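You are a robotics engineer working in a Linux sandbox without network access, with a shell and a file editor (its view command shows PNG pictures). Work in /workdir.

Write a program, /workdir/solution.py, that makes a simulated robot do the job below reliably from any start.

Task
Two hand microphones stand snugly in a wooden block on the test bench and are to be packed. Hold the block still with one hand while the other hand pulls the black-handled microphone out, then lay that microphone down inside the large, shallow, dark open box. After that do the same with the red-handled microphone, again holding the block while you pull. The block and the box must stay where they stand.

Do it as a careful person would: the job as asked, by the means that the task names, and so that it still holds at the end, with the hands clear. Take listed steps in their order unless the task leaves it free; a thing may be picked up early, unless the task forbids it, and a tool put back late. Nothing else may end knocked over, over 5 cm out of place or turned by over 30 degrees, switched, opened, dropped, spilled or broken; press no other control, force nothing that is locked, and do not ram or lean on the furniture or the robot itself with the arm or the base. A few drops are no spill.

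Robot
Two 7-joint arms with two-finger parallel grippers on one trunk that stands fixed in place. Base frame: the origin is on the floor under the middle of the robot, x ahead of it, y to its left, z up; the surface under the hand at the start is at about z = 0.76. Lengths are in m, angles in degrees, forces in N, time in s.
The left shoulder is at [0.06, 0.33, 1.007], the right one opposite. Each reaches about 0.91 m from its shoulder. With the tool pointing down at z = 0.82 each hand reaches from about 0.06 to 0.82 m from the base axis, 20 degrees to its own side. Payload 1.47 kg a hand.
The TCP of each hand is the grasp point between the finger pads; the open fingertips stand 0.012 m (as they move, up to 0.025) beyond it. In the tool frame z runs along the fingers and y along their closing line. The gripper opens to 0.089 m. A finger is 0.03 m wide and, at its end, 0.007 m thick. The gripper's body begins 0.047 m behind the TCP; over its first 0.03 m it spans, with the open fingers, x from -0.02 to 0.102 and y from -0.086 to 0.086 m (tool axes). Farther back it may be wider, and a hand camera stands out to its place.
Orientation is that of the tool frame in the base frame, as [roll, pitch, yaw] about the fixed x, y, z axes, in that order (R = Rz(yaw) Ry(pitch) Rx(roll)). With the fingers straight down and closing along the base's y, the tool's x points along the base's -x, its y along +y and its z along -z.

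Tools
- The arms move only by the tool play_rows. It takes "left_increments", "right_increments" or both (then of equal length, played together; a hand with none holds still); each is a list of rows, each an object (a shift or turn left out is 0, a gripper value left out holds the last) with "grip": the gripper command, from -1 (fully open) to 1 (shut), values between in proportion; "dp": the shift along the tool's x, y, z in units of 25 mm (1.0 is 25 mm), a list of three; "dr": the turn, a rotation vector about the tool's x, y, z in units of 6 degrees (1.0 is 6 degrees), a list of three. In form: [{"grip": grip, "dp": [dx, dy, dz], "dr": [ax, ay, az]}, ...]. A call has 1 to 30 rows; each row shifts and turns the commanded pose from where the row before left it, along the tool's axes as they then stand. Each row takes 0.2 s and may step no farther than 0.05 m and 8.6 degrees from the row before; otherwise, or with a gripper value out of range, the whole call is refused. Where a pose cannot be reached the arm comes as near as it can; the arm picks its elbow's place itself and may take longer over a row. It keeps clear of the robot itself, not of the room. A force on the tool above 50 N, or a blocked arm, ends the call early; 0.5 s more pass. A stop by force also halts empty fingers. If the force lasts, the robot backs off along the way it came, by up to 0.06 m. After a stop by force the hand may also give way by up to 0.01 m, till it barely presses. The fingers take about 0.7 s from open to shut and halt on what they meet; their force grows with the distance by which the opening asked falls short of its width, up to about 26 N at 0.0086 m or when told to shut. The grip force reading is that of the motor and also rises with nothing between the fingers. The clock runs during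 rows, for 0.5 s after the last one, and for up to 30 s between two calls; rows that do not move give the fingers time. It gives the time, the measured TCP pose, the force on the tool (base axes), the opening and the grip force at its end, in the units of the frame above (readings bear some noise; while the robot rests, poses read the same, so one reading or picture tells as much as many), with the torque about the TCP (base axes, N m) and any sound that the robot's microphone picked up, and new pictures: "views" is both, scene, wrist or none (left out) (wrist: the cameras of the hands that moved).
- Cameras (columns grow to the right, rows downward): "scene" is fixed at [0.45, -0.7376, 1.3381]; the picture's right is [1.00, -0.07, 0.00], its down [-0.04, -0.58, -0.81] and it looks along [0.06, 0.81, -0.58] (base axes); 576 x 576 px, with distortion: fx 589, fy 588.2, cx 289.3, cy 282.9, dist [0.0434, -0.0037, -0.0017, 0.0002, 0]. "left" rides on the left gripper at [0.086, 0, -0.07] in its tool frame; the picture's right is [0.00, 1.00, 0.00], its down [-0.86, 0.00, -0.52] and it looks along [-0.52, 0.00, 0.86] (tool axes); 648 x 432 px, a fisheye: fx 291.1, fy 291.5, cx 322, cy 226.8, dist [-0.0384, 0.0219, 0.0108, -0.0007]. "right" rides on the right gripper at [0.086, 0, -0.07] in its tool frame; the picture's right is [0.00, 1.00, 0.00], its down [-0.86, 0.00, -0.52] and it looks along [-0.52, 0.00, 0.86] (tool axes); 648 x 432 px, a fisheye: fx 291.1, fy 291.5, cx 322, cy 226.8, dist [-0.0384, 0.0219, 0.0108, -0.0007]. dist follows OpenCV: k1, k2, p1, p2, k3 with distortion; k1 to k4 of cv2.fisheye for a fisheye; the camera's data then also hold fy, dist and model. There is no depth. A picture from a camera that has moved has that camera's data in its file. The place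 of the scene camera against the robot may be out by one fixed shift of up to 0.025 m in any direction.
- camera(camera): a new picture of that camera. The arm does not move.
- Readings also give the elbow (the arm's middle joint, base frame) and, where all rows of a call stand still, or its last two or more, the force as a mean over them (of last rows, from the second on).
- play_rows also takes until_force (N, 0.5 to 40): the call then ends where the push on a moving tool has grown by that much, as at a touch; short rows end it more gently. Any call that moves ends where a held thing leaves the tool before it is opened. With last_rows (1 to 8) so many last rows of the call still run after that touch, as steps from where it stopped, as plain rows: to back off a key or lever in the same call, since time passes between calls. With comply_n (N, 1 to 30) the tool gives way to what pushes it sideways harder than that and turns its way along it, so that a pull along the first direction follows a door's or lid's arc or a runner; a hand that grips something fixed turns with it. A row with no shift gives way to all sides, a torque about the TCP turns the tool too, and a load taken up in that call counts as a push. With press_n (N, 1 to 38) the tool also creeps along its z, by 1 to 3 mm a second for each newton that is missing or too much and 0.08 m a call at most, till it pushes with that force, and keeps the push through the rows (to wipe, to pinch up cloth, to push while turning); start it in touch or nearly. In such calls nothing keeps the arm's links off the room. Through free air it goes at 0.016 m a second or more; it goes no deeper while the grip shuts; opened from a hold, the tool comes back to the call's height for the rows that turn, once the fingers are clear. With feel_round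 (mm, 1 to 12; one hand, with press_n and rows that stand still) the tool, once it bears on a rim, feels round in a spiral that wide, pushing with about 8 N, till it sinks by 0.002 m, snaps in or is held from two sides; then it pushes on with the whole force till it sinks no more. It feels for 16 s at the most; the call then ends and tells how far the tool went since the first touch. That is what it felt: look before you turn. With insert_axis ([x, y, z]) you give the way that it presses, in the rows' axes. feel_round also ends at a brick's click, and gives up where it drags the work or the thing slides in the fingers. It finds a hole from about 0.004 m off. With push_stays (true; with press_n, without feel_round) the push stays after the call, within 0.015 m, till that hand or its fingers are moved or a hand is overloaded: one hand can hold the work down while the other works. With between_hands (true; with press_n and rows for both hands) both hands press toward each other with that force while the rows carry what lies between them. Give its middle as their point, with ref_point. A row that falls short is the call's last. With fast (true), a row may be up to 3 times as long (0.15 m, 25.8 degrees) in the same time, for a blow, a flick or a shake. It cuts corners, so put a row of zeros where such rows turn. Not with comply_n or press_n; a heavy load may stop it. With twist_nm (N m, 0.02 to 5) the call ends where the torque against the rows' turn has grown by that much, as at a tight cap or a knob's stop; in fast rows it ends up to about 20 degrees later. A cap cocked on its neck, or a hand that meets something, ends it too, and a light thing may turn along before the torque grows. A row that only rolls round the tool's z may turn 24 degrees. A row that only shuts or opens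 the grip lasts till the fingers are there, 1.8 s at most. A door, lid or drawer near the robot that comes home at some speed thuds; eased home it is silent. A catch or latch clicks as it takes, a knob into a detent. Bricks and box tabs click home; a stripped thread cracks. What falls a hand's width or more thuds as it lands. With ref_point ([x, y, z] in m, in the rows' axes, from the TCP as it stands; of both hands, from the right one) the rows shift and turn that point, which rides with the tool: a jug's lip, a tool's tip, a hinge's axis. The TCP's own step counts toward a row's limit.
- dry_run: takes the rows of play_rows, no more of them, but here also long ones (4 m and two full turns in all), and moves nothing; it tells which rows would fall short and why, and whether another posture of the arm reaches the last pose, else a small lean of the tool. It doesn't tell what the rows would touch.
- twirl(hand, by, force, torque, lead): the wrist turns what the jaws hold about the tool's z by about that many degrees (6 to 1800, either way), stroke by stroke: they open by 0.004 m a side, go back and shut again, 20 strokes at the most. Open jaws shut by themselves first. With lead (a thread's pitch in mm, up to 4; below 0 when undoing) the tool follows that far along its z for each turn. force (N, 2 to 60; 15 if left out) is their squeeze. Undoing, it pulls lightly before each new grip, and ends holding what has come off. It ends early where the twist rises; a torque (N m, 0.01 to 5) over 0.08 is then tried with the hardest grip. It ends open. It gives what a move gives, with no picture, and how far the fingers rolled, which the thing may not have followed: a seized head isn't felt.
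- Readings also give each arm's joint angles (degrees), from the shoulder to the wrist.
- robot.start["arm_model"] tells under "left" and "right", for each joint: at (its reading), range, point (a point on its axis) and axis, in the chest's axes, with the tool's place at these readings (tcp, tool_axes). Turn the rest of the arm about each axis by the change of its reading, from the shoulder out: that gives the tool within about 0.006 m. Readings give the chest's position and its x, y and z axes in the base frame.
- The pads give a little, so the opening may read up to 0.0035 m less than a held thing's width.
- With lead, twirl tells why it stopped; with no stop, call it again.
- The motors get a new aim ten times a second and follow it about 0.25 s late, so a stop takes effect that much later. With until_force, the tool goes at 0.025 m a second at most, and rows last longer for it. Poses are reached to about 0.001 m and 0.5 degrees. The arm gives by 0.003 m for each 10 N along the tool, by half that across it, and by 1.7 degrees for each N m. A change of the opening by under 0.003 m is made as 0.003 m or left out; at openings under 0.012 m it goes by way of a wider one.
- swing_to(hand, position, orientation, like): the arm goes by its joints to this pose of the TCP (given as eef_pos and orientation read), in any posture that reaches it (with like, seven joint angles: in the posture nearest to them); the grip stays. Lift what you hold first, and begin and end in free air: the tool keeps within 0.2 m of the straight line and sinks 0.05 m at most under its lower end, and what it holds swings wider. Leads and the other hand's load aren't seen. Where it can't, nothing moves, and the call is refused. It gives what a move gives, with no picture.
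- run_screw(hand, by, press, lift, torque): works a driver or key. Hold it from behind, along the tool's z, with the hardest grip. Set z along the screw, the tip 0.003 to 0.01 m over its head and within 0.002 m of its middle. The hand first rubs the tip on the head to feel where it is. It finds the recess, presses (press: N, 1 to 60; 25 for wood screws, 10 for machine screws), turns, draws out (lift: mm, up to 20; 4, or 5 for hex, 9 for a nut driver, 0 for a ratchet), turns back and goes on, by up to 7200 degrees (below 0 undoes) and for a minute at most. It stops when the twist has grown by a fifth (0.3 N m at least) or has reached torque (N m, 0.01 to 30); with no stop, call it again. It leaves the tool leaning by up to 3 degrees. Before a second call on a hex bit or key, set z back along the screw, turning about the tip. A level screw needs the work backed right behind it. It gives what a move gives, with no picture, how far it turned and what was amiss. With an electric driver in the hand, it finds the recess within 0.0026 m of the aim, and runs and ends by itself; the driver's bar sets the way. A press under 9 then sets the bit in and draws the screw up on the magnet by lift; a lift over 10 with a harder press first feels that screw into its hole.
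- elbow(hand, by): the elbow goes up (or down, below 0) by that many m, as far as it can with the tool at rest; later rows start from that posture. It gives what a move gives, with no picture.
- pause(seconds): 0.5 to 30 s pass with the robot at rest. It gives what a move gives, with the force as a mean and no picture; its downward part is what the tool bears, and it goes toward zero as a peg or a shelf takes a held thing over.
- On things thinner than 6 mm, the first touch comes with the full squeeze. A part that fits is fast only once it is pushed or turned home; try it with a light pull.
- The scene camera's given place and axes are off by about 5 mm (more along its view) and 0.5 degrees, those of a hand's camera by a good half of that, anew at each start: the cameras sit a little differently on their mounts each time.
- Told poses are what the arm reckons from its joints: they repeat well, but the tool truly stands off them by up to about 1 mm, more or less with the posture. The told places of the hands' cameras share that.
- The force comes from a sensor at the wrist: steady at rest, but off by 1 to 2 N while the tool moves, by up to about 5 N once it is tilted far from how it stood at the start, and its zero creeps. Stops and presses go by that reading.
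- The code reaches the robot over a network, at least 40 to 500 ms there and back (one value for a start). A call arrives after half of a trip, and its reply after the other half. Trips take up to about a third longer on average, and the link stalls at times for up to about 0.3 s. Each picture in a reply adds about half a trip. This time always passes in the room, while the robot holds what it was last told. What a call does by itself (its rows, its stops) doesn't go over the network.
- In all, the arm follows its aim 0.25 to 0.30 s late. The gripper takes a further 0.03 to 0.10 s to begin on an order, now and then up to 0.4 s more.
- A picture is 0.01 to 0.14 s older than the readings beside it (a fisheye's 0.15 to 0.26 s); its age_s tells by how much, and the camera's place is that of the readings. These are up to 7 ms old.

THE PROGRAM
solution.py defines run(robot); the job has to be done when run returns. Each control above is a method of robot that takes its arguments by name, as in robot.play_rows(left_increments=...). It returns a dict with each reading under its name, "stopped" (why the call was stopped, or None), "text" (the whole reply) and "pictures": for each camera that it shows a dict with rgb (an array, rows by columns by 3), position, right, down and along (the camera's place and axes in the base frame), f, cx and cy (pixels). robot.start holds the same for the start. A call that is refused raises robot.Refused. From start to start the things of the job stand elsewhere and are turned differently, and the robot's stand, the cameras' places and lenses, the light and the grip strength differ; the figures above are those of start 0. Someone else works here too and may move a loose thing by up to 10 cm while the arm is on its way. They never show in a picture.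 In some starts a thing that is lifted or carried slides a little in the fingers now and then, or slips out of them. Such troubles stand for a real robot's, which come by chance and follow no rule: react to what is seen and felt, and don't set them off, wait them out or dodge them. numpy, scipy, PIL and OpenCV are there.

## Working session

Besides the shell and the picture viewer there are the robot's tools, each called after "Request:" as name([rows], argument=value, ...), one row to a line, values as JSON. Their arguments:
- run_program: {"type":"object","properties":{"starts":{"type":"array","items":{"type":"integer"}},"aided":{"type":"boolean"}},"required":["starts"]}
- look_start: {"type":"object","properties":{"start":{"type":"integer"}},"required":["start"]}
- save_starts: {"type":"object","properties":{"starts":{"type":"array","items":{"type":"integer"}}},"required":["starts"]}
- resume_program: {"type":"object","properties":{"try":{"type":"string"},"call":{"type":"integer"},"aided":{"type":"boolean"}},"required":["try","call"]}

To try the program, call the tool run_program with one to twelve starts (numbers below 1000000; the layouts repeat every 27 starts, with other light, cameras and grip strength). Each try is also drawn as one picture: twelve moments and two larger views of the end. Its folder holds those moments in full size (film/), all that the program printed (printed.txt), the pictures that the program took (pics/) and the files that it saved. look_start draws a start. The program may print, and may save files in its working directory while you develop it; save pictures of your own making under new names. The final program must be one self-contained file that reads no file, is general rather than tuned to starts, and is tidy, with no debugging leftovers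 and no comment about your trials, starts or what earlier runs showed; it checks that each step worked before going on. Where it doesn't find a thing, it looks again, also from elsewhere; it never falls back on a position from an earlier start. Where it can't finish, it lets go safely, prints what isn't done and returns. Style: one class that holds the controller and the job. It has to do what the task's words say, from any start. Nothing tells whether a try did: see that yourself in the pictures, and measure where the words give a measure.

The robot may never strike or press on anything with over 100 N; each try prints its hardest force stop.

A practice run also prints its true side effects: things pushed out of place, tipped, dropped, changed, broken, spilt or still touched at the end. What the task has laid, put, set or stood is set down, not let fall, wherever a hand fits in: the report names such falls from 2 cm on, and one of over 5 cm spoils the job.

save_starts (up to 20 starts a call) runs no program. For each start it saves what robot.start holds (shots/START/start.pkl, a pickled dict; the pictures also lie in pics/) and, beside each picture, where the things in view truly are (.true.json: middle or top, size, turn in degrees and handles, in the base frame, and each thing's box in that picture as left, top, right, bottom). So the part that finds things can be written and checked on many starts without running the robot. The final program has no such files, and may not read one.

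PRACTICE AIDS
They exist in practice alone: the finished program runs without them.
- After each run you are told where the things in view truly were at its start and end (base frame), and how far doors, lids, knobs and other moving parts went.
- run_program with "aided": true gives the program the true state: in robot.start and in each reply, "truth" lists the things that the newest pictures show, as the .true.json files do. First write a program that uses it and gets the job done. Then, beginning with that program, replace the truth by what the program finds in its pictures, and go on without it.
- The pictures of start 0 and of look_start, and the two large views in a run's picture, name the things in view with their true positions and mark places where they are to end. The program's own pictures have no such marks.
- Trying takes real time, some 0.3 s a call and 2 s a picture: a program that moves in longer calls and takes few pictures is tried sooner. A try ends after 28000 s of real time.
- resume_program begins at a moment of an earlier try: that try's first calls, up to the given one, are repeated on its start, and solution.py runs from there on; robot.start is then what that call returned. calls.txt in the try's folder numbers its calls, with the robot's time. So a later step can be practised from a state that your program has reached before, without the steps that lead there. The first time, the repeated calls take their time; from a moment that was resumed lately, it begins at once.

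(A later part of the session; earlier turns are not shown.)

```bash
cd /workdir && cat mk.sh && cat src/head.py && cat src/vision.py
```

```text
#!/bin/bash
cd /workdir
if [ "$1" = final ]; then cat src/head.py src/vision.py src/job.py > solution.py; printf '\n\ndef run(robot):\n    Packer(robot).run()\n' >> solution.py
else cat src/head.py src/vision.py src/job.py > solution.py; if [ -n "$1" ]; then sed "/#HOOK/r src/$1" src/logged.py >> solution.py; else cat src/logged.py >> solution.py; fi; fi
python3 -m py_compile solution.py; rm -rf __pycache__; wc -l solution.py
"""Packs two hand microphones from their wooden block into the shallow box.

Lengths are in metres, in the robot's base frame. A pose is a pair (position,
axes), with the tool's x, y and z axes as the columns of the second.
"""
import cv2
import numpy as np
from scipy.spatial.transform import Rotation

UP = np.array([0.0, 0.0, 1.0])
HANDS, COLOURS = ("left", "right"), ("black", "red")
OTHER = {"left": "right", "right": "left", "black": "red", "red": "black"}

# The things of the job.
BENCH = 0.76
BLOCK = np.array([0.12, 0.07, 0.06])
BOX = np.array([0.292, 0.217, 0.036])
BOX_WALL, BOX_FLOOR = 0.006, 0.003
SEAT = {"black": -0.03, "red": 0.03}  # along the block, from its middle
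HEAD_RADIUS, TAIL_RADIUS = 0.024, 0.013
HEAD_BALLS = (0.049, 0.063)  # the head spans two balls, this far up from the middle
HEAD_ALONG, TAIL_ALONG = np.mean(HEAD_BALLS), -0.085
HANDLE_EDGE = {"black": "darkness", "red": "redness"}
STANDING, LYING = 0.097, 0.02  # height of a microphone's middle over its support
LYING_RISE = 4.5  # degrees: the head lies higher than the tail

# The hands.
FULL_OPENING = 0.089
FINGER_OUTLINE = np.array([  # as its camera sees it, from the pad's face
    [-0.015, 0.0, -0.02], [-0.015, 0.0, 0.011], [0.015, 0.0, 0.011], [0.015, 0.007, 0.012], [0.015, 0.007, -0.004]])
GRASP_ALONG, GRASP_DEPTH = 0.009, 0.012  # up from the middle; beyond the TCP
GRASP_PITCH = 25
TRAVEL_HEIGHT = 1.04
LEAST_EASE, LEAST_LIKENESS = 0.02, 0.5
TRIES = 7
LOOKOUTS = (  # for each hand: x, y and the heading in degrees
    {"left": (0.55, 0.28, -30), "right": (0.3, -0.3, 20)},
    {"left": (0.35, 0.12, -40), "right": (0.55, -0.3, 45)})
HAND_BALLS = np.array([  # centre in the tool frame, radius
    [0.0, 0.0, 0.0, 0.03], [0.0, 0.03, -0.06, 0.035], [0.0, -0.03, -0.06, 0.035],
    [0.086, 0.0, -0.07, 0.03], [0.0, 0.0, -0.13, 0.06], [0.0, 0.0, -0.22, 0.06]])


def unit(vector):
    return vector / np.linalg.norm(vector, axis=-1, keepdims=True)


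def turn(rotation_vector):
    return Rotation.from_rotvec(rotation_vector).as_matrix()


def turn_between(a, b):
    return Rotation.from_matrix(b @ a.T).as_rotvec()


def level(yaw):
    """The level unit vector (or vectors) at a yaw in radians."""
    return np.stack([np.cos(yaw), np.sin(yaw), np.zeros_like(yaw)], -1)


def tool_axes(along, ahead, pitch):
    """Tool axes that grasp a rod running along `along`, reaching in along `ahead`."""
    c, s = np.cos(np.radians(pitch)), np.sin(np.radians(pitch))
    x, z = c * along + s * ahead, c * ahead - s * along
    return np.column_stack([x, np.cross(z, x), z])


def shifted(pose, shift):
    return pose[0] + shift, pose[1]


def backed(pose, distance, height=None):
    """The pose drawn back along its fingers, and brought to a height if one is given."""
    position = pose[0] - distance * pose[1][:, 2]
    if height is not None:
        position[2] = height
    return position, pose[1]


def waypoints(path, step=0.02, angle=5):
    """Evenly spaced poses along a path of poses, without its first."""
    poses = []
    for (p, r), (q, s) in zip(path, path[1:]):
        rotation = turn_between(r, s)
        count = int(np.ceil(max(np.linalg.norm(q - p) / step, np.degrees(np.linalg.norm(rotation)) / angle, 1)))
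        poses += [(p + t * (q - p), turn(t * rotation) @ r) for t in np.arange(1, count + 1) / count]
    return poses


def grip_for(opening):
    return float(np.clip(1 - 2 * opening / FULL_OPENING, -1, 1))


def forward(arm, joints):
    """Tool positions, tool axes, joint places and Jacobians for rows of joint angles."""
    axes, shift = np.eye(3)[None], np.zeros((len(joints), 3))
    places, spins = [], []
    for i, (point, axis) in enumerate(zip(arm["point"], unit(arm["axis"]))):
        places.append(axes @ point + shift)
        axes = axes @ turn((joints[:, i, None] - np.radians(arm["at"][i])) * axis)
        spins.append(axes @ axis)
        shift = places[-1] - axes @ point
    tcp, places, spins = axes @ arm["tcp"] + shift, np.stack(places, 1), np.stack(spins, 1)
    jacobian = np.concatenate([np.cross(spins, tcp[:, None] - places), 0.2 * spins], 2)
    return tcp, axes @ arm["tool_axes"].T, places, jacobian.transpose(0, 2, 1)


def reach(arm, joints, pose, steps=3):
    """Moves postures to a pose by the least joint motion, as the arm does.

    Also gives each posture's ease: how far it is from a stretched or locked arm,
    from the joints' ends and from the bench. It is 0 where the pose is missed.
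    """
    low, high = np.radians(arm["range"]).T
    for step in range(steps + 1):
        tcp, axes, places, jacobian = forward(arm, joints)
        spin = Rotation.from_matrix(pose[1] @ axes.transpose(0, 2, 1)).as_rotvec()
        error = np.hstack([pose[0] - tcp, 0.2 * spin])
        miss = np.linalg.norm(error, axis=1)
        if step < steps:
            back = jacobian.transpose(0, 2, 1)
            damping = (1e-5 + 0.05 * miss ** 2)[:, None, None] * np.eye(6)
            change = (back @ np.linalg.solve(jacobian @ back + damping, error[..., None]))[..., 0]
            change /= np.maximum(1, np.abs(change).max(1, keepdims=True) / 0.3)
            joints = np.clip(joints + change, low, high)
    ease = np.minimum.reduce([np.linalg.svd(jacobian, compute_uv=False)[:, -1],
                              0.2 * np.minimum(joints - low, high - joints).min(1),
                              places[:, 3:5, 2].min(1) - BENCH - 0.1])
    return joints, np.where(miss < 1e-3, ease, 0)


def follow(arm, joints, path):
    """The postures at the end of a path, and the least ease that each had on the way."""
    ease = np.ones(len(joints))
    for pose in waypoints(path):
        joints, now = reach(arm, joints, pose)
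        ease = np.minimum(ease, now)
    return joints, ease


def ramp(value, zero, one):
    return np.clip((value - zero) / (one - zero), 0, 1)


def blur(image, sigma):
    return cv2.GaussianBlur(image, (0, 0), sigma)


def lattice(*ranges):
    return np.stack(np.meshgrid(*ranges, indexing="ij"), -1).reshape(-1, len(ranges))


def project(view, points):
    """The pixels (column, row) at which a picture shows points."""
    x, y, z = np.moveaxis((points - view["position"]) @ view["axes"], -1, 0).astype(np.float32)
    k = [float(value) for value in view["dist"]]
    if view["model"] == "fisheye":
        r = np.hypot(x, y) + 1e-9
        angle = np.minimum(np.arctan2(r, z), 1.5)
        r2 = angle * angle
        scale = angle / r * (1 + r2 * (k[0] + r2 * (k[1] + r2 * (k[2] + r2 * k[3]))))
        a, b = x * scale, y * scale
    else:
        x, y = x / np.maximum(z, 1e-3), y / np.maximum(z, 1e-3)
        r2 = np.minimum(x * x + y * y, 1.5)
        scale = 1 + r2 * (k[0] + r2 * (k[1] + r2 * k[4]))
        a = x * scale + 2 * k[2] * x * y + k[3] * (r2 + 2 * x * x)
        b = y * scale + 2 * k[3] * x * y + k[2] * (r2 + 2 * y * y)
    return np.stack([view["f"] * a + view["cx"], view["fy"] * b + view["cy"]], -1)


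def sample(image, pixels):
    """A map's values at pixels; NaN outside the picture."""
    flat = pixels.reshape(-1, 2).astype(np.float32)
    padded = np.resize(flat, (len(flat) // 1024 + 1, 1024, 2))
    values = cv2.remap(image, padded, None, cv2.INTER_LINEAR, borderValue=np.nan)
    return values.ravel()[:len(flat)].reshape(pixels.shape[:-1])


def share(view, look, points):
    """How much of each set of points (the last but one axis) has that look; unseen points have none."""
    return np.nan_to_num(sample(view[look], project(view, points))).mean(-1)


def make_view(picture):
    """A picture's camera, with maps of how its pixels look.

    Red, black, wood, grey and mesh run from 0 to 1, for searching. Redness,
    darkness and paleness step by 1 or more at a thing's edge, for fitting.
    """
    view = {key: picture[key] for key in ("model", "dist", "f", "fy", "cx", "cy")}
    view["position"] = np.array(picture["position"], float)
    view["axes"] = np.column_stack([picture["right"], picture["down"], picture["along"]])
    rgb = blur(picture["rgb"].astype(np.float32), 0.7)
    light, logs = rgb.mean(2), np.log(rgb + 4)
    redder, yellower = logs[..., 0] - logs[..., 1], logs[..., 1] - logs[..., 2]
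    redness, warmth = redder - 0.5 * np.abs(yellower), redder + yellower
    red = ramp(redness, 0.22, 0.42)
    plain = ramp(blur(np.abs(redder) + np.abs(yellower), 1), 0.34, 0.2)
    grain = np.log(picture["rgb"].mean(2).astype(np.float32) + 25)
    speckle = np.sqrt(np.abs(cv2.cornerMinEigenVal(blur(grain, 0.8), 9)))
    maps = {"red": red, "black": ramp(light, 75, 40) * (1 - red),
            "wood": ramp(warmth, 0.16, 0.3) * ramp(light, 35, 60) * (1 - red),
            "grey": plain * ramp(light, 190, 150), "mesh": plain * ramp(speckle, 0.015, 0.045),
            "redness": 4 * redness, "darkness": -3 * np.log(light + 10), "paleness": -4 * warmth}
    rows, columns = np.indices(light.shape)
    blind = np.hypot(columns - view["cx"], rows - view["cy"]) > 1.11 * view["f"]
    view.update({name: np.where(blind, np.nan, image).astype(np.float32) for name, image in maps.items()})
    return view


def seat_of(block, colour):
    return block + SEAT[colour] * level(block[..., 2])


def standing_mic(seat):
    """The middle and the axis (towards the head) of microphones that stand at seats."""
    return seat * [1, 1, 0] + (BENCH + STANDING) * UP, np.broadcast_to(UP, seat.shape)


def lying_mic(spot):
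    """The middle and the axis of microphones (head's x and y, yaw, rise) that have at least one end down."""
    rise = spot[..., 3:]
    axis = np.cos(rise) * level(spot[..., 2]) + np.sin(rise) * UP
    height = np.maximum(HEAD_RADIUS, TAIL_RADIUS + (HEAD_ALONG - TAIL_ALONG) * np.sin(rise))
    return spot[..., :3] * [1, 1, 0] + (BENCH + BOX_FLOOR + height) * UP - HEAD_ALONG * axis, axis


def handle_radius(along):
    return np.interp(along, [-0.06, 0.03], [0.0105, 0.017])


def head_likeness(view, middle, axis):
    """How well a picture bears out the head of each microphone: mesh within, none around."""
    heads = middle + HEAD_ALONG * axis
    rays = unit(heads - view["position"])[:, None]
    side = unit(np.cross(view["axes"][:, 1], rays))
    angles = np.radians(np.arange(0, 360, 45))[:, None]
    spokes = np.cos(angles) * np.cross(rays, side) + np.sin(angles) * side
    core, rim, around = (share(view, "mesh", heads[:, None] + radius * spokes) for radius in (0.008, 0.019, 0.037))
    return (core + rim) / 2 - around


def mic_likeness(view, middle, axis, colour, bare):
    """How well a picture bears out each microphone, with its handle bare at these places: up to 1."""
    along = np.array(bare)[:, None]
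    spine, radius = middle[:, None] + along * axis[:, None], handle_radius(along)
    across = unit(np.cross(axis[:, None], spine - view["position"]))
    handle = 0.4 * share(view, colour, spine) - 0.3 * share(view, "mesh", spine)
    for side in (across, -across):
        within, beside = (sample(view[HANDLE_EDGE[colour]], project(view, spine + by * side))
                          for by in (0.4 * radius, radius + 0.007))
        handle += 0.3 * np.nan_to_num(np.clip(within - beside, -1, 1)).mean(1)
    head = head_likeness(view, middle, axis)
    return 0.5 * np.minimum(handle, head) + 0.25 * (handle + head)


def box_likeness(view, spots):
    """How well a picture bears out the box at each spot: grey within, wood around."""
    inner = lattice([-0.125, -0.06, 0, 0.06, 0.125], [-0.088, 0, 0.088])
    outer = np.vstack([lattice([-0.11, 0, 0.11], [-0.135, 0.135]), lattice([-0.172, 0.172], [-0.07, 0.07])])
    along = level(spots[:, None, 2])
    middle = spots[:, None] * [1, 1, 0] + (BENCH + BOX[2] / 2) * UP
    inner, outer = (middle + part[:, :1] * along + part[:, 1:] * np.cross(UP, along) for part in (inner, outer))
    within = share(view, "grey", inner) - share(view, "wood", inner)
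    return 0.5 * (within + share(view, "wood", outer) - 0.5 * share(view, "grey", outer))


def line_edge(view, a, b, inside, count=10):
    """Points along a straight edge, and for each the way out from the inside as the camera sees it."""
    points = np.linspace(a, b, count + 2)[1:-1]
    outward = unit(np.cross(b - a, points - view["position"]))
    return points, outward * np.sign((outward * (points - inside)).sum(1, keepdims=True))


def cuboid_edges(view, spot, size):
    """The seen edges of a cuboid on the bench, each with whether it is part of the outline."""
    axes, middle = turn(spot[2] * UP), np.array([*spot[:2], BENCH + size[2] / 2])
    eye, edges = (view["position"] - middle) @ axes, []
    for i, j, k in ((0, 1, 2), (1, 2, 0), (2, 0, 1)):
        for s, t in lattice([-1, 1], [-1, 1]):
            faces = int(s * eye[j] > size[j] / 2) + int(t * eye[k] > size[k] / 2)
            centre = middle + (s * size[j] * axes[:, j] + t * size[k] * axes[:, k]) / 2
            half = size[i] * axes[:, i] / 2
            if faces:
                edges.append((*line_edge(view, centre - half, centre + half, middle, 3 + int(100 * size[i])), faces == 1))
    return edges


def mic_edges(view, middle, axis, colour):
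    """A standing microphone's outline, as (points, ways out, map that steps down there)."""
    ray = unit(middle + HEAD_ALONG * axis - view["position"])
    side = unit(np.cross(axis, ray))
    along = np.tile(np.linspace(-0.035, 0.025, 14), 2)[:, None]
    sides = np.repeat([side, -side], 14, 0)
    angles = np.radians(np.linspace(-125, 125, 26))[:, None]
    spokes = np.cos(angles) * np.cross(ray, side) + np.sin(angles) * side
    head = middle + np.where(np.cos(angles) > 0, HEAD_BALLS[1], HEAD_BALLS[0]) * axis + HEAD_RADIUS * spokes
    return [(middle + along * axis + handle_radius(along) * sides, sides, HANDLE_EDGE[colour]),
            (head, spokes, "paleness")]


def block_edges(view, block, colours):
    """The seen edges of the block and of the microphones that stand in it."""
    edges = [(points, outward, None) for points, outward, _ in cuboid_edges(view, block, BLOCK - 0.001)]
    balls = []
    for colour in colours:
        middle, axis = standing_mic(seat_of(block, colour))
        edges += mic_edges(view, middle, axis, colour)
        balls += [(middle + along * axis, HEAD_RADIUS) for along in HEAD_BALLS]
        balls += [(middle + along * axis, handle_radius(along)) for along in np.linspace(-0.03, 0.02, 6)]
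    seen = []
    for points, outward, look in edges:
        rays, keep = unit(points - view["position"]), np.ones(len(points), bool)
        for centre, radius in balls:
            gap = np.linalg.norm(np.cross(rays, centre - view["position"]), axis=1)
            keep &= (gap > radius - 0.002) | (((centre - points) * rays).sum(1) > 0)
        seen.append((points[keep], outward[keep], look))
    return seen


def box_edges(view, box):
    return [(points, outward, "paleness") for points, outward, outline in cuboid_edges(view, box, BOX) if outline]


def finger_edges(view, pose, opening):
    edges = []
    for side in (-1, 1):
        corners = pose[0] + (FINGER_OUTLINE + [0, opening / 2, 0]) * [1, side, 1] @ pose[1].T
        edges += [(*line_edge(view, a, b, corners.mean(0)), "darkness") for a, b in zip(corners, corners[1:])]
    return edges


def fit(views, edges_in, pivot, span):
    """The shift (x, y, z) and the turn about a pivot, within a span, that lay edges best on the pictures.

    Also gives how strongly the edges show there, from 0 to 1.
    """
    best, edges = np.zeros(4), [(view, *edge) for view in views for edge in edges_in(view) if len(edge[0])]
    for scale, width in ((1, 3), (0.3, 2), (0.08, 1.5)):
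        moves = best + lattice(*[np.linspace(-s, s, 13) * scale if s else [0] for s in span])
        turns, shifts = turn(moves[:, 3:] * UP).transpose(0, 2, 1), moves[:, None, :3]
        scores, count = 0, 0
        for view, points, outward, look in edges:
            way_out = width * unit(project(view, points + 0.001 * outward) - project(view, points))
            pixels, image = project(view, (points - pivot) @ turns + pivot + shifts), view[look or "darkness"]
            step = sample(image, pixels - way_out) - sample(image, pixels + way_out)
            count = count + np.isfinite(step).sum(1)
            step = np.nan_to_num(step if look else np.abs(step))
            scores = scores + (step / (1 + np.abs(step))).sum(1)
        best = moves[np.argmax(scores)]
    return best, scores.max() / max(count[np.argmax(scores)], 30)


def fit_spot(views, edges_at, spot, span, angle, pivot=None):
    """A thing's spot (x, y, yaw) near a first guess, and how strongly its edges show."""
    for scale in (1, 0.25):
        about = (spot if pivot is None else pivot(spot)) * [1, 1, 0]
        spans = scale * np.array([span, span, 0, np.radians(angle)])
        move, strength = fit(views, lambda view: edges_at(view, spot), about, spans)
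        spot = turn(move[3] * UP) @ (spot - about) + about + [move[0], move[1], move[3]]
    return spot, strength


def spots_around(spot, span, step):
    """A grid of spots around one; over all the bench within reach if there is none."""
    if spot is None:
        return lattice(np.arange(0.2, 1.1, step), np.arange(-0.7, 0.7, step), [0.0])
    steps = np.arange(-span, span, step)
    return lattice(spot[0] + steps, spot[1] + steps, [0.0])


def all_round(spots, along, step):
    """Things at every yaw that have a part, that far along them, at one of the spots."""
    yaws = np.radians(np.arange(0, 360, step))
    return (spots[:, None] + np.outer(yaws, UP) - along * level(yaws)).reshape(-1, 3)


def find_block(views, colours, last, anywhere=False):
    """The spot of the block with these microphones in it, and the likeness of each."""
    def likeness(seats, colour):
        return np.array([mic_likeness(view, *standing_mic(seats), colour, (-0.028, -0.014, 0)) for view in views])

    seats = spots_around(None if anywhere else last, 0.16, 0.006)
    seats = seats[np.argsort(-likeness(seats, "red").sum(0))[:300]]
    if "black" in colours:
        blocks = all_round(seats, SEAT["red"], 6)
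    else:
        blocks = seats + last[2] * UP - SEAT["red"] * level(last[2])
    guess = blocks[np.argmax(sum(likeness(seat_of(blocks, colour), colour).sum(0) for colour in colours))]
    fits = [fit_spot(views, lambda view, spot: block_edges(view, spot, colours), spot, 0.015, 20,
                     lambda spot: np.mean([seat_of(spot, colour) for colour in colours], 0))
            for spot in (guess, last) if spot is not None]
    block = max(fits, key=lambda found: found[1])[0]
    return block, [likeness(spots_around(seat_of(block, colour), 0.009, 0.003), colour).max() for colour in colours]


def find_box(views, last):
    """The spot of the box, near its last one if it has one, and its likeness."""
    boxes = all_round(spots_around(last, 0.14, 0.02), 0, 10)
    boxes = boxes[boxes[:, 2] < np.pi]
    guess = boxes[np.argmax(sum(box_likeness(view, boxes) for view in views))]
    fits = [fit_spot(views, box_edges, spot, 0.04, 12) for spot in (guess, last) if spot is not None]
    box = max(fits, key=lambda found: found[1])[0]
    return box, max(box_likeness(view, box[None])[0] for view in views)


def find_lying(views, colour, around, span, taken, propped):
    """A microphone that lies flat, or perhaps propped, away from those taken; and its likeness in the best views."""
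    def likeness(spots):
        return np.array([mic_likeness(view, *lying_mic(spots), colour, np.linspace(-0.075, 0.01, 6)) for view in views])

    steps = np.arange(-span, span, 0.007)
    rises = np.radians(LYING_RISE + (np.arange(-32, 49, 8) if propped else np.zeros(1)))
    spots = lattice(around[0] + steps, around[1] + steps, [0], rises)
    for middle, axis in taken:
        spots = spots[np.linalg.norm(spots[:, :2] - (middle + HEAD_ALONG * axis)[:2], axis=1) > 0.035]
    heads = sum(head_likeness(view, *lying_mic(spots)) for view in views)
    spots = spots[np.argsort(-heads)[:200 + 100 * len(rises)], None] + lattice([0], [0], np.radians(range(0, 360, 6)), [0])
    spots = spots.reshape(-1, 4)
    best = spots[np.argmax(likeness(spots).sum(0))]
    spread = np.random.default_rng(0).normal(0, [0.005, 0.005, 0.06, 0.08 * propped], (1500, 4))
    for scale in (1, 1, 0.5):
        spots = best + scale * spread
        best = spots[np.argsort(-likeness(spots).sum(0))[:30]].mean(0)
    return lying_mic(best), np.sort(likeness(best[None])[:, 0])[-2:].mean()


def in_axes_of(spot, points):
    """Points along and across a thing from its middle, and over the bench."""
    return (points - [*spot[:2], BENCH]) @ turn(spot[2] * UP)


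def ends_of(middle, axis):
    return middle + np.outer([HEAD_ALONG, TAIL_ALONG], axis)
```

```bash
cd /workdir && cat src/job.py
```

```text
class Packer:
    """The controller of both arms, and the job."""

    def __init__(self, robot):
        self.robot = robot
        self.state = robot.start
        chest = np.array(robot.start["chest position"])
        self.arms = {}
        for hand in HANDS:
            arm = {key: np.array(value) for key, value in robot.start["arm_model"][hand].items()}
            self.arms[hand] = dict(arm, point=arm["point"] + chest, tcp=arm["tcp"] + chest)
        self.camera_shift = {camera: np.zeros(3) for camera in robot.start["pictures"]}
        self.block = self.box = None  # spots: x, y, yaw
        self.standing = list(COLOURS)  # the microphones in the block
        self.lying = {}  # the spots of those seen lying
        self.laid = set()  # those that were set down in the box
        self.carrier = None  # the hand that carries one
        self.facing = 1  # the head is on the camera's side of the fingers (1) or on the other (-1)

    # ------------------------------------------------------------------ moving

    def call(self, control, **arguments):
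        reply = getattr(self.robot, control)(**arguments)
        if "left_eef_pos" in reply:
            self.state = reply
        return reply

    def pose(self, hand):
        axes = Rotation.from_euler("xyz", self.state[hand + "_orientation"], degrees=True).as_matrix()
        return np.array(self.state[hand + "_eef_pos"]), axes

    def joints(self, hand):
        return np.radians([self.state[hand + "_joint angles"]])

    def play(self, hand, rows, **options):
        """Plays rows, and tells why they were stopped, if they were."""
        for first in range(0, len(rows), 30):
            reply = self.call("play_rows", **{hand + "_increments": rows[first:first + 30]}, **options)
            if reply["stopped"]:
                return reply["stopped"]
        return None

    def rows(self, hand, path, step):
        poses = [self.pose(hand)] + waypoints([self.pose(hand), *path], step)
        return [{"dp": (r.T @ (q - p) / 0.025).tolist(), "dr": (np.degrees(r.T @ turn_between(r, s)) / 6).tolist()}
                for (p, r), (q, s) in zip(poses, poses[1:])]

    def move(self, hand, *path, step=0.025, **options):
        """Moves the tool in straight lines through the poses, and checks that it arrived."""
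        stopped = self.play(hand, self.rows(hand, path, step), **options)
        if stopped:
            raise RuntimeError(stopped)
        if np.linalg.norm(self.pose(hand)[0] - path[-1][0]) > 0.006:
            raise RuntimeError(f"the {hand} hand fell short of its goal")

    def touch(self, hand, depth, force):
        """Lowers the tool gently by at most that depth, till it meets something."""
        goal = shifted(self.pose(hand), -depth * UP)
        stopped = self.play(hand, self.rows(hand, [goal], 0.003), until_force=force)
        if not stopped or "force" not in stopped:
            raise RuntimeError(stopped or f"the {hand} hand met nothing under it")

    def grip(self, hand, opening):
        self.play(hand, [{"grip": grip_for(opening)}])
        return self.state[hand + "_opening"]

    def postures(self, hand, path, endings=()):
        """Postures to begin a path in, the best first, with their ease over the path and its best ending."""
        arm, now = self.arms[hand], self.joints(hand)
        seeds = np.random.default_rng(0).uniform(*np.radians(arm["range"]).T * 0.8, (200, 7))
        joints, ease = reach(arm, np.vstack([now, seeds]), path[0], 40)
        for t in np.linspace(0.1, 0.9, 9):
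            tcp, axes, places, _ = forward(arm, now + t * (joints - now))
            lowest = (tcp[:, 2, None] + axes[:, 2] @ HAND_BALLS[:, :3].T - HAND_BALLS[:, 3]).min(1)
            ease[np.minimum(lowest, places[:, 3:5, 2].min(1) - 0.05) < BENCH + 0.19] = 0
        joints = joints[ease > LEAST_EASE]
        if not len(joints):
            return []
        last, ease = follow(arm, joints, path)
        if endings:
            ease = np.minimum(ease, np.max([follow(arm, last, [path[-1], *end])[1] for end in endings], 0))
        merit = np.minimum(ease, 0.06) - 0.004 * np.linalg.norm(joints - now, axis=1)
        return [joints[i] for i in np.argsort(-merit) if ease[i] > LEAST_EASE]

    def swing(self, hand, pose, postures):
        """Swings the arm through free air to a pose, in the first of the postures that it can take."""
        orientation = Rotation.from_matrix(pose[1]).as_euler("xyz", degrees=True).tolist()
        for posture in postures[:20]:
            try:
                reply = self.call("swing_to", hand=hand, position=pose[0].tolist(), orientation=orientation,
                                  like=np.degrees(posture).tolist())
            except self.robot.Refused:
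                continue
            if reply["stopped"]:
                raise RuntimeError(reply["stopped"])
            return
        raise RuntimeError(f"the {hand} arm finds no way to its next place")

    def rise(self, hand):
        """Brings the tool to travelling height, drawing it towards its shoulder if it must."""
        pose, arm = self.pose(hand), self.arms[hand]
        if pose[0][2] > TRAVEL_HEIGHT - 0.05:
            return
        inward = unit((arm["point"][0] - pose[0]) * [1, 1, 0])
        goals = [shifted(pose, (TRAVEL_HEIGHT - 0.02 - pose[0][2]) * UP + by * inward) for by in (0, 0.05, 0.1)]
        self.move(hand, max(goals, key=lambda goal: min(follow(arm, self.joints(hand), [pose, goal])[1][0], 0.04)))

    def withdraw(self, hand):
        """Lets go of what the fingers hold or press, backs off and rises."""
        if self.pose(hand)[0][2] < TRAVEL_HEIGHT - 0.05:
            opening = self.state[hand + "_opening"]
            if opening < 0.01:
                self.play(hand, self.rows(hand, [shifted(self.pose(hand), 0.03 * UP)], 0.01))
            else:
                self.grip(hand, opening + 0.019)
            self.move(hand, backed(self.pose(hand), 0.08))
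            self.rise(hand)
        if self.state[hand + "_opening"] < FULL_OPENING - 0.005:
            self.grip(hand, FULL_OPENING)

    def station(self, hand, x, y, heading):
        """Stations an empty hand high over the bench, its camera looking ahead and down."""
        pose = np.array([x, y, 1.08]), tool_axes(UP, level(np.radians(heading)), 50)
        if np.linalg.norm(self.pose(hand)[0] - pose[0]) > 0.02:
            self.withdraw(hand)
            self.swing(hand, pose, self.postures(hand, [pose]))

    def park(self, hand):
        """Takes the hand out of the other's way, to its own side."""
        side = 1 if hand == "left" else -1
        self.station(hand, 0.42, 0.5 * side, -30 * side)

    def clears_block(self, path, carrying):
        """Whether a hand and what it carries keep off the block and what stands in it."""
        axis = self.facing * tool_axes(UP, level(0.0), GRASP_PITCH)[2]
        mic = [[*(GRASP_DEPTH * UP + along * axis), radius] for along, radius in ((-0.085, 0.013), (0.055, 0.025))]
        balls = np.vstack([HAND_BALLS, mic]) if carrying else HAND_BALLS
        top = STANDING + MIC_LENGTH / 2 if self.standing else BLOCK[2]
        for position, axes in waypoints(path):
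            local = (position + balls[:, :3] @ axes.T - [*self.block[:2], BENCH]) @ turn(self.block[2] * UP)
            gaps = np.linalg.norm(np.maximum(np.abs(local) - [*BLOCK[:2] / 2, top], 0), axis=1)
            if (gaps < balls[:, 3]).any():
                return False
        return True

    # ------------------------------------------------------------------ seeing

    def view(self, camera, picture):
        view = make_view(picture)
        view["position"] += view["axes"] @ self.camera_shift[camera]
        return view

    def look(self, *cameras):
        return [self.view(camera, self.call("camera", camera=camera)["pictures"][camera]) for camera in cameras]

    def calibrate(self, camera, view, edges_in, span):
        """Corrects a camera's place by edges whose own place is known."""
        move, strength = fit([view], edges_in, np.zeros(3), [*span, 0])
        if strength > 0.2:
            view["position"] -= move[:3]
            self.camera_shift[camera] = self.camera_shift[camera] - move[:3] @ view["axes"]

    def survey(self):
        """Finds the box and the block in the first pictures."""
        views = {camera: make_view(picture) for camera, picture in self.robot.start["pictures"].items()}
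        for hand in HANDS:
            fingers = self.pose(hand), self.state[hand + "_opening"]
            self.calibrate(hand, views[hand], lambda view: finger_edges(view, *fingers), [0.008] * 3)
        if not self.locate_box(views["scene"], [views[hand] for hand in HANDS]):
            raise RuntimeError("the box is not in sight")
        if not self.locate_block([views["scene"]], COLOURS):
            raise RuntimeError("the block is not in sight")

    def locate_box(self, scene, wrists):
        """Searches the whole bench for the box, and sets the scene camera right by it."""
        box, likeness = find_box([scene, *wrists], None)
        if likeness > LEAST_LIKENESS:
            self.box, _ = fit_spot(wrists, box_edges, box, 0.04, 12)
            self.calibrate("scene", scene, lambda view: box_edges(view, self.box), [0.04, 0.04, 0])
        return likeness > LEAST_LIKENESS

    def locate_block(self, views, colours):
        """Searches the whole bench for the block with these microphones in it."""
        block, likeness = find_block(views, colours, self.block, anywhere=True)
        if min(likeness) > LEAST_LIKENESS:
            self.block, self.standing = block, list(colours)
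        return min(likeness) > LEAST_LIKENESS

    def check_block(self, hands, leeway):
        """Finds the block anew from close by; the hands' plan holds only if it is within the leeway."""
        block, likeness = find_block(self.look(*hands), self.standing, self.block)
        if likeness[0] < LEAST_LIKENESS:
            raise RuntimeError(f"the {self.standing[0]} microphone is not seen in the block")
        change = max(np.linalg.norm((seat_of(block, colour) - seat_of(self.block, colour))[:2]) for colour in COLOURS)
        self.block = block
        if change > leeway:
            raise RuntimeError("the block is not where it was")

    def check_box(self):
        """Finds the box anew; a partly hidden one counts only where it was before."""
        box, likeness = find_box(self.look(*HANDS, "scene"), self.box)
        if likeness < LEAST_LIKENESS and np.linalg.norm((box - self.box)[:2]) > 0.02:
            raise RuntimeError("the box is not seen where it was")
        self.box = box

    def check_lying(self, views, colour, around, span):
        self.lying.pop(colour, None)
        mic, likeness = find_lying(views, colour, around, span, self.lying.values())
        if likeness > LEAST_LIKENESS:
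            self.lying[colour] = mic
        return colour in self.lying

    def unpacked(self):
        """The microphones that have not yet been both set down in the box and seen lying there."""
        return [colour for colour in COLOURS if colour not in self.laid or colour not in self.lying
                or (np.abs(in_box_axes(self.lying[colour], self.box)) > BOX[:2] / 2).any()]

    def look_around(self):
        """Looks for everything afresh, from one pair of lookouts after another."""
        for hand in HANDS:
            self.park(hand)
        views = self.look("scene")
        for lookout in LOOKOUTS:
            for hand in HANDS:
                self.station(hand, *lookout[hand])
            views += self.look(*HANDS)
            for hand in HANDS:
                self.park(hand)
            if self.locate_box(views[0], views[1:]) and self.locate_mics(views):
                return
        raise RuntimeError("the box or a microphone is nowhere to be seen")

    def locate_mics(self, views):
        """Finds each microphone, in the block or lying, and tells whether none is missing."""
        self.standing, self.lying = [], {}
        if self.block is None:
            return self.locate_block(views, COLOURS)
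        for colours in (COLOURS, COLOURS[1:]):
            if not self.laid.intersection(colours) and self.locate_block(views, colours):
                break
        return all(colour in self.standing or self.check_lying(views, colour, None, 0) for colour in COLOURS[::-1])

    # ------------------------------------------------------------------ pulling

    def pull_poses(self, colour, way):
        """The holding hand's path to the block, and the pulling hand's path to the microphone and out."""
        holder, clamps, skew = way
        side = 1 if holder == "left" else -1
        middle, along = np.array([*self.block[:2], BENCH]), level(self.block[2])
        away = np.cross(UP, along)
        away *= np.sign(away @ middle)
        inward = side * np.cross(away, UP)
        if clamps:
            hold = middle - 0.055 * inward + 0.045 * UP, tool_axes(UP, inward, 20)
            near = shifted(backed(hold, 0.06), 0.02 * UP)
        else:
            axes = tool_axes(UP, turn(-side * np.radians(20) * UP) @ away, 25)
            corner = middle - 0.046 * inward - 0.026 * away + BLOCK[2] * UP
            hold = corner + axes @ [0.015, 0, -0.0245], axes
            near = shifted(backed(hold, 0.08), 0.02 * UP)
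        ahead = turn(side * np.radians(skew) * UP) @ away
        handle = middle + SEAT[colour] * along + (STANDING + GRASP_ALONG) * UP
        grasp = backed((handle, tool_axes(UP, ahead, GRASP_PITCH)), GRASP_DEPTH)
        lifted = shifted(grasp, 0.07 * UP)
        return ([backed(hold, 0.12, TRAVEL_HEIGHT), near, hold],
                [backed(grasp, 0.14, TRAVEL_HEIGHT), backed(grasp, 0.07), grasp, lifted, shifted(lifted, -0.08 * ahead)])

    def get_ready(self, colour):
        """Chooses which hand holds the block and how, and brings both hands before it."""
        ways = [(holder, True, skew) for holder in HANDS for skew in (0, 10)]
        ways += [(holder, False, 60) for holder in HANDS[::-1]]
        for way in ways:
            holder, puller = way[0], OTHER[way[0]]
            holding, pulling = self.pull_poses(colour, way)
            holds = self.postures(holder, holding)
            pulls = holds and self.postures(puller, pulling, self.paths_down(self.lay_spots(colour), pulling[-1]))
            if pulls:
                self.swing(puller, pulling[0], pulls)
                self.swing(holder, holding[0], holds)
                return way
        raise RuntimeError("the block is out of the hands' reach")

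    def hold_block(self, colour, way):
        holder, clamps, _ = way
        self.move(holder, self.pull_poses(colour, way)[0][1])
        self.check_block(HANDS, 0.02)
        hold = self.pull_poses(colour, way)[0][2]
        if clamps:
            self.move(holder, backed(hold, 0.05))
            self.move(holder, hold, until_force=6)
            if abs(self.grip(holder, 0) - BLOCK[1]) > 0.006:
                raise RuntimeError("the block is not between the fingers")
        else:
            self.grip(holder, 0)
            self.move(holder, shifted(hold, 0.012 * UP))
            self.touch(holder, 0.022, 4)
            self.play(holder, [{}] * 8, press_n=12, comply_n=3, push_stays=True, insert_axis=(-hold[1][2]).tolist())
            if np.linalg.norm(self.pose(holder)[0] - hold[0]) > 0.01:
                raise RuntimeError("the fingers did not come to rest on the block")

    def pull(self, colour):
        """Pulls a microphone out while the other hand holds the block."""
        self.facing = 1
        way = self.get_ready(colour)
        hand = OTHER[way[0]]
        self.check_block(HANDS, 0.05)
        self.hold_block(colour, way)
        self.move(hand, self.pull_poses(colour, way)[1][1])
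        self.check_block([hand], 0.02)
        _, near, grasp, lifted, clear = self.pull_poses(colour, way)[1]
        self.grip(hand, 0.047)
        self.move(hand, near)
        self.move(hand, grasp, until_force=8)
        self.take(hand, lifted)
        self.standing.remove(colour)
        self.move(hand, clear, step=0.02)

    def take(self, hand, lifted):
        """Shuts the fingers on a handle and lifts it."""
        self.grip(hand, 0)
        self.check_held(hand)
        self.move(hand, lifted, step=0.008)
        self.check_held(hand)
        self.carrier = hand

    def holds_mic(self, hand):
        return 0.02 < self.state[hand + "_opening"] < 0.05

    def check_held(self, hand):
        if not self.holds_mic(hand):
            raise RuntimeError(f"no microphone is in the {hand} hand")

    # ------------------------------------------------------------------ laying

    def lay_spots(self, colour):
        """The microphone's place in the box, either way round: on the far side, or beside the other one."""
        across = level(self.box[2] + np.pi / 2)
        offset = 0.04 * np.sign(across @ self.box)
        if OTHER[colour] in self.lying:
            other = in_box_axes(self.lying[OTHER[colour]], self.box)[:, 1]
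            side = np.sign(other.sum())
            offset = side * (np.min(side * other - [HEAD_RADIUS, handle_radius(-1)]) + BOX_WALL - BOX[1] / 2) / 2
        return [self.box + offset * across + yaw * UP for yaw in (0, np.pi)]

    def paths_down(self, spots, carried_from=None):
        """Ways to the grasp of a microphone that lies at one of the spots: over it, and down at it."""
        paths = []
        for lean in (0, -10, 10, -20, 20):
            for spot in spots:
                middle, head = mic_at(spot, False)[0], level(spot[2])
                axes = tool_axes(self.facing * head, -UP, GRASP_PITCH - self.facing * LYING_RISE)
                down = backed((middle + GRASP_ALONG * head, turn(np.radians(lean) * head) @ axes), GRASP_DEPTH)
                path = [shifted(down, 0.1 * UP), down]
                if self.clears_block([carried_from or path[0], *path], carried_from is not None):
                    paths.append(path)
        return paths

    def best_path_down(self, hand, spots):
        start, best = self.pose(hand), (0, None)
        for path in self.paths_down(spots, start if self.carrier else None):
            ease = follow(self.arms[hand], self.joints(hand), [start, *path])[1][0]
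            lean = abs(path[0][1][2, 1])
            merit = min(ease, 0.05) + 0.1 - 0.05 * lean - 0.01 * np.linalg.norm(turn_between(start[1], path[0][1]))
            if ease > LEAST_EASE / 2 and merit > best[0]:
                best = merit, path
        if best[1] is None:
            raise RuntimeError(f"the {hand} hand has no straight way down to its goal")
        return best[1]

    def swing_over(self, hand, spots, then=()):
        """Swings a hand over one of the spots, in a posture that also reaches the next; tells whether it could."""
        for over, down in self.paths_down(spots):
            high = shifted(over, (TRAVEL_HEIGHT - over[0][2]) * UP)
            endings = self.paths_down(then, over)
            postures = self.postures(hand, [high, down, over], endings) if endings or not then else []
            if postures:
                self.swing(hand, high, postures)
                return True
        return False

    def set_down(self, hand, spots):
        """Lowers the carried microphone till it rests, lets go and rises off it."""
        over, down = self.best_path_down(hand, spots)
        self.move(hand, over, shifted(down, 0.045 * UP), step=0.02)
        self.check_held(hand)
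        self.touch(hand, 0.055, 2.5)
        if self.pose(hand)[0][2] > down[0][2] + 0.018:
            raise RuntimeError("the microphone met something above the box's floor")
        self.grip(hand, 0.052)
        self.carrier = None
        self.move(hand, over, step=0.02)
        self.grip(hand, FULL_OPENING)

    def lay(self, colour):
        """Lays the carried microphone in the box, and looks whether all that were laid lie there."""
        hand = self.carrier
        if hand == "left":
            self.park("right")
        self.move(hand, self.best_path_down(hand, self.lay_spots(colour))[0], step=0.02)
        self.check_box()
        self.set_down(hand, self.lay_spots(colour))
        self.laid.add(colour)
        views = self.look(hand)
        for each in (colour, OTHER[colour]):
            if each in self.laid and (not self.check_lying(views, each, self.box, 0.16) or each in self.unpacked()):
                raise RuntimeError(f"the {each} microphone is not seen lying in the box")
        self.rise(hand)

    def pick_up(self, colour):
        """Picks up a microphone that has come to lie elsewhere than it was meant to."""
        for hand, self.facing in (("right", 1), ("right", -1), ("left", 1), ("left", -1)):
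            if self.swing_over(hand, [self.lying[colour]], self.lay_spots(colour)):
                break
        else:
            raise RuntimeError(f"the {colour} microphone lies out of the hands' reach")
        for _ in range(2):
            self.move(hand, self.best_path_down(hand, [self.lying[colour]])[0])
            if not self.check_lying(self.look(hand), colour, self.lying[colour], 0.12):
                raise RuntimeError(f"the {colour} microphone is not seen under the hand")
        over, down = self.best_path_down(hand, [self.lying[colour]])
        self.grip(hand, 0.052)
        self.move(hand, over, shifted(down, 0.05 * UP))
        self.move(hand, down, until_force=6)
        del self.lying[colour]
        self.laid.discard(colour)
        self.take(hand, over)

    # ------------------------------------------------------------------ the job

    def recover(self):
        """Gets the hands clear after a trouble, and takes stock."""
        self.call("pause", seconds=1)
        if self.carrier and not self.holds_mic(self.carrier):
            self.carrier = None
        for hand in HANDS:
            if hand != self.carrier:
                self.withdraw(hand)
        if self.carrier:
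            self.rise(self.carrier)
            self.park(OTHER[self.carrier])
            self.check_box()
            self.swing_over(self.carrier, self.lay_spots(self.unpacked()[0]))
        else:
            self.look_around()

    def pack(self):
        while self.unpacked():
            colour = self.unpacked()[0]
            if not self.carrier:
                self.pull(colour) if colour in self.standing else self.pick_up(colour)
            self.lay(colour)
            for hand in HANDS:
                self.withdraw(hand)

    def let_go(self):
        """Sets down what is still carried, and takes the hands clear."""
        for hand in HANDS:
            try:
                if hand == self.carrier and self.holds_mic(hand):
                    self.set_down(hand, self.lay_spots(self.unpacked()[0]))
                self.withdraw(hand)
            except (RuntimeError, self.robot.Refused) as trouble:
                print(f"The {hand} hand is not clear: {trouble}.")

    def run(self):
        for attempt in range(TRIES):
            try:
                self.recover() if attempt else self.survey()
                self.pack()
                print("Both microphones lie in the box.")
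                return
            except (RuntimeError, self.robot.Refused) as trouble:
                print(f"Trouble: {trouble}.")
        self.let_go()
        for colour in self.unpacked():
            print(f"Not done: the {colour} microphone is not packed.")
```

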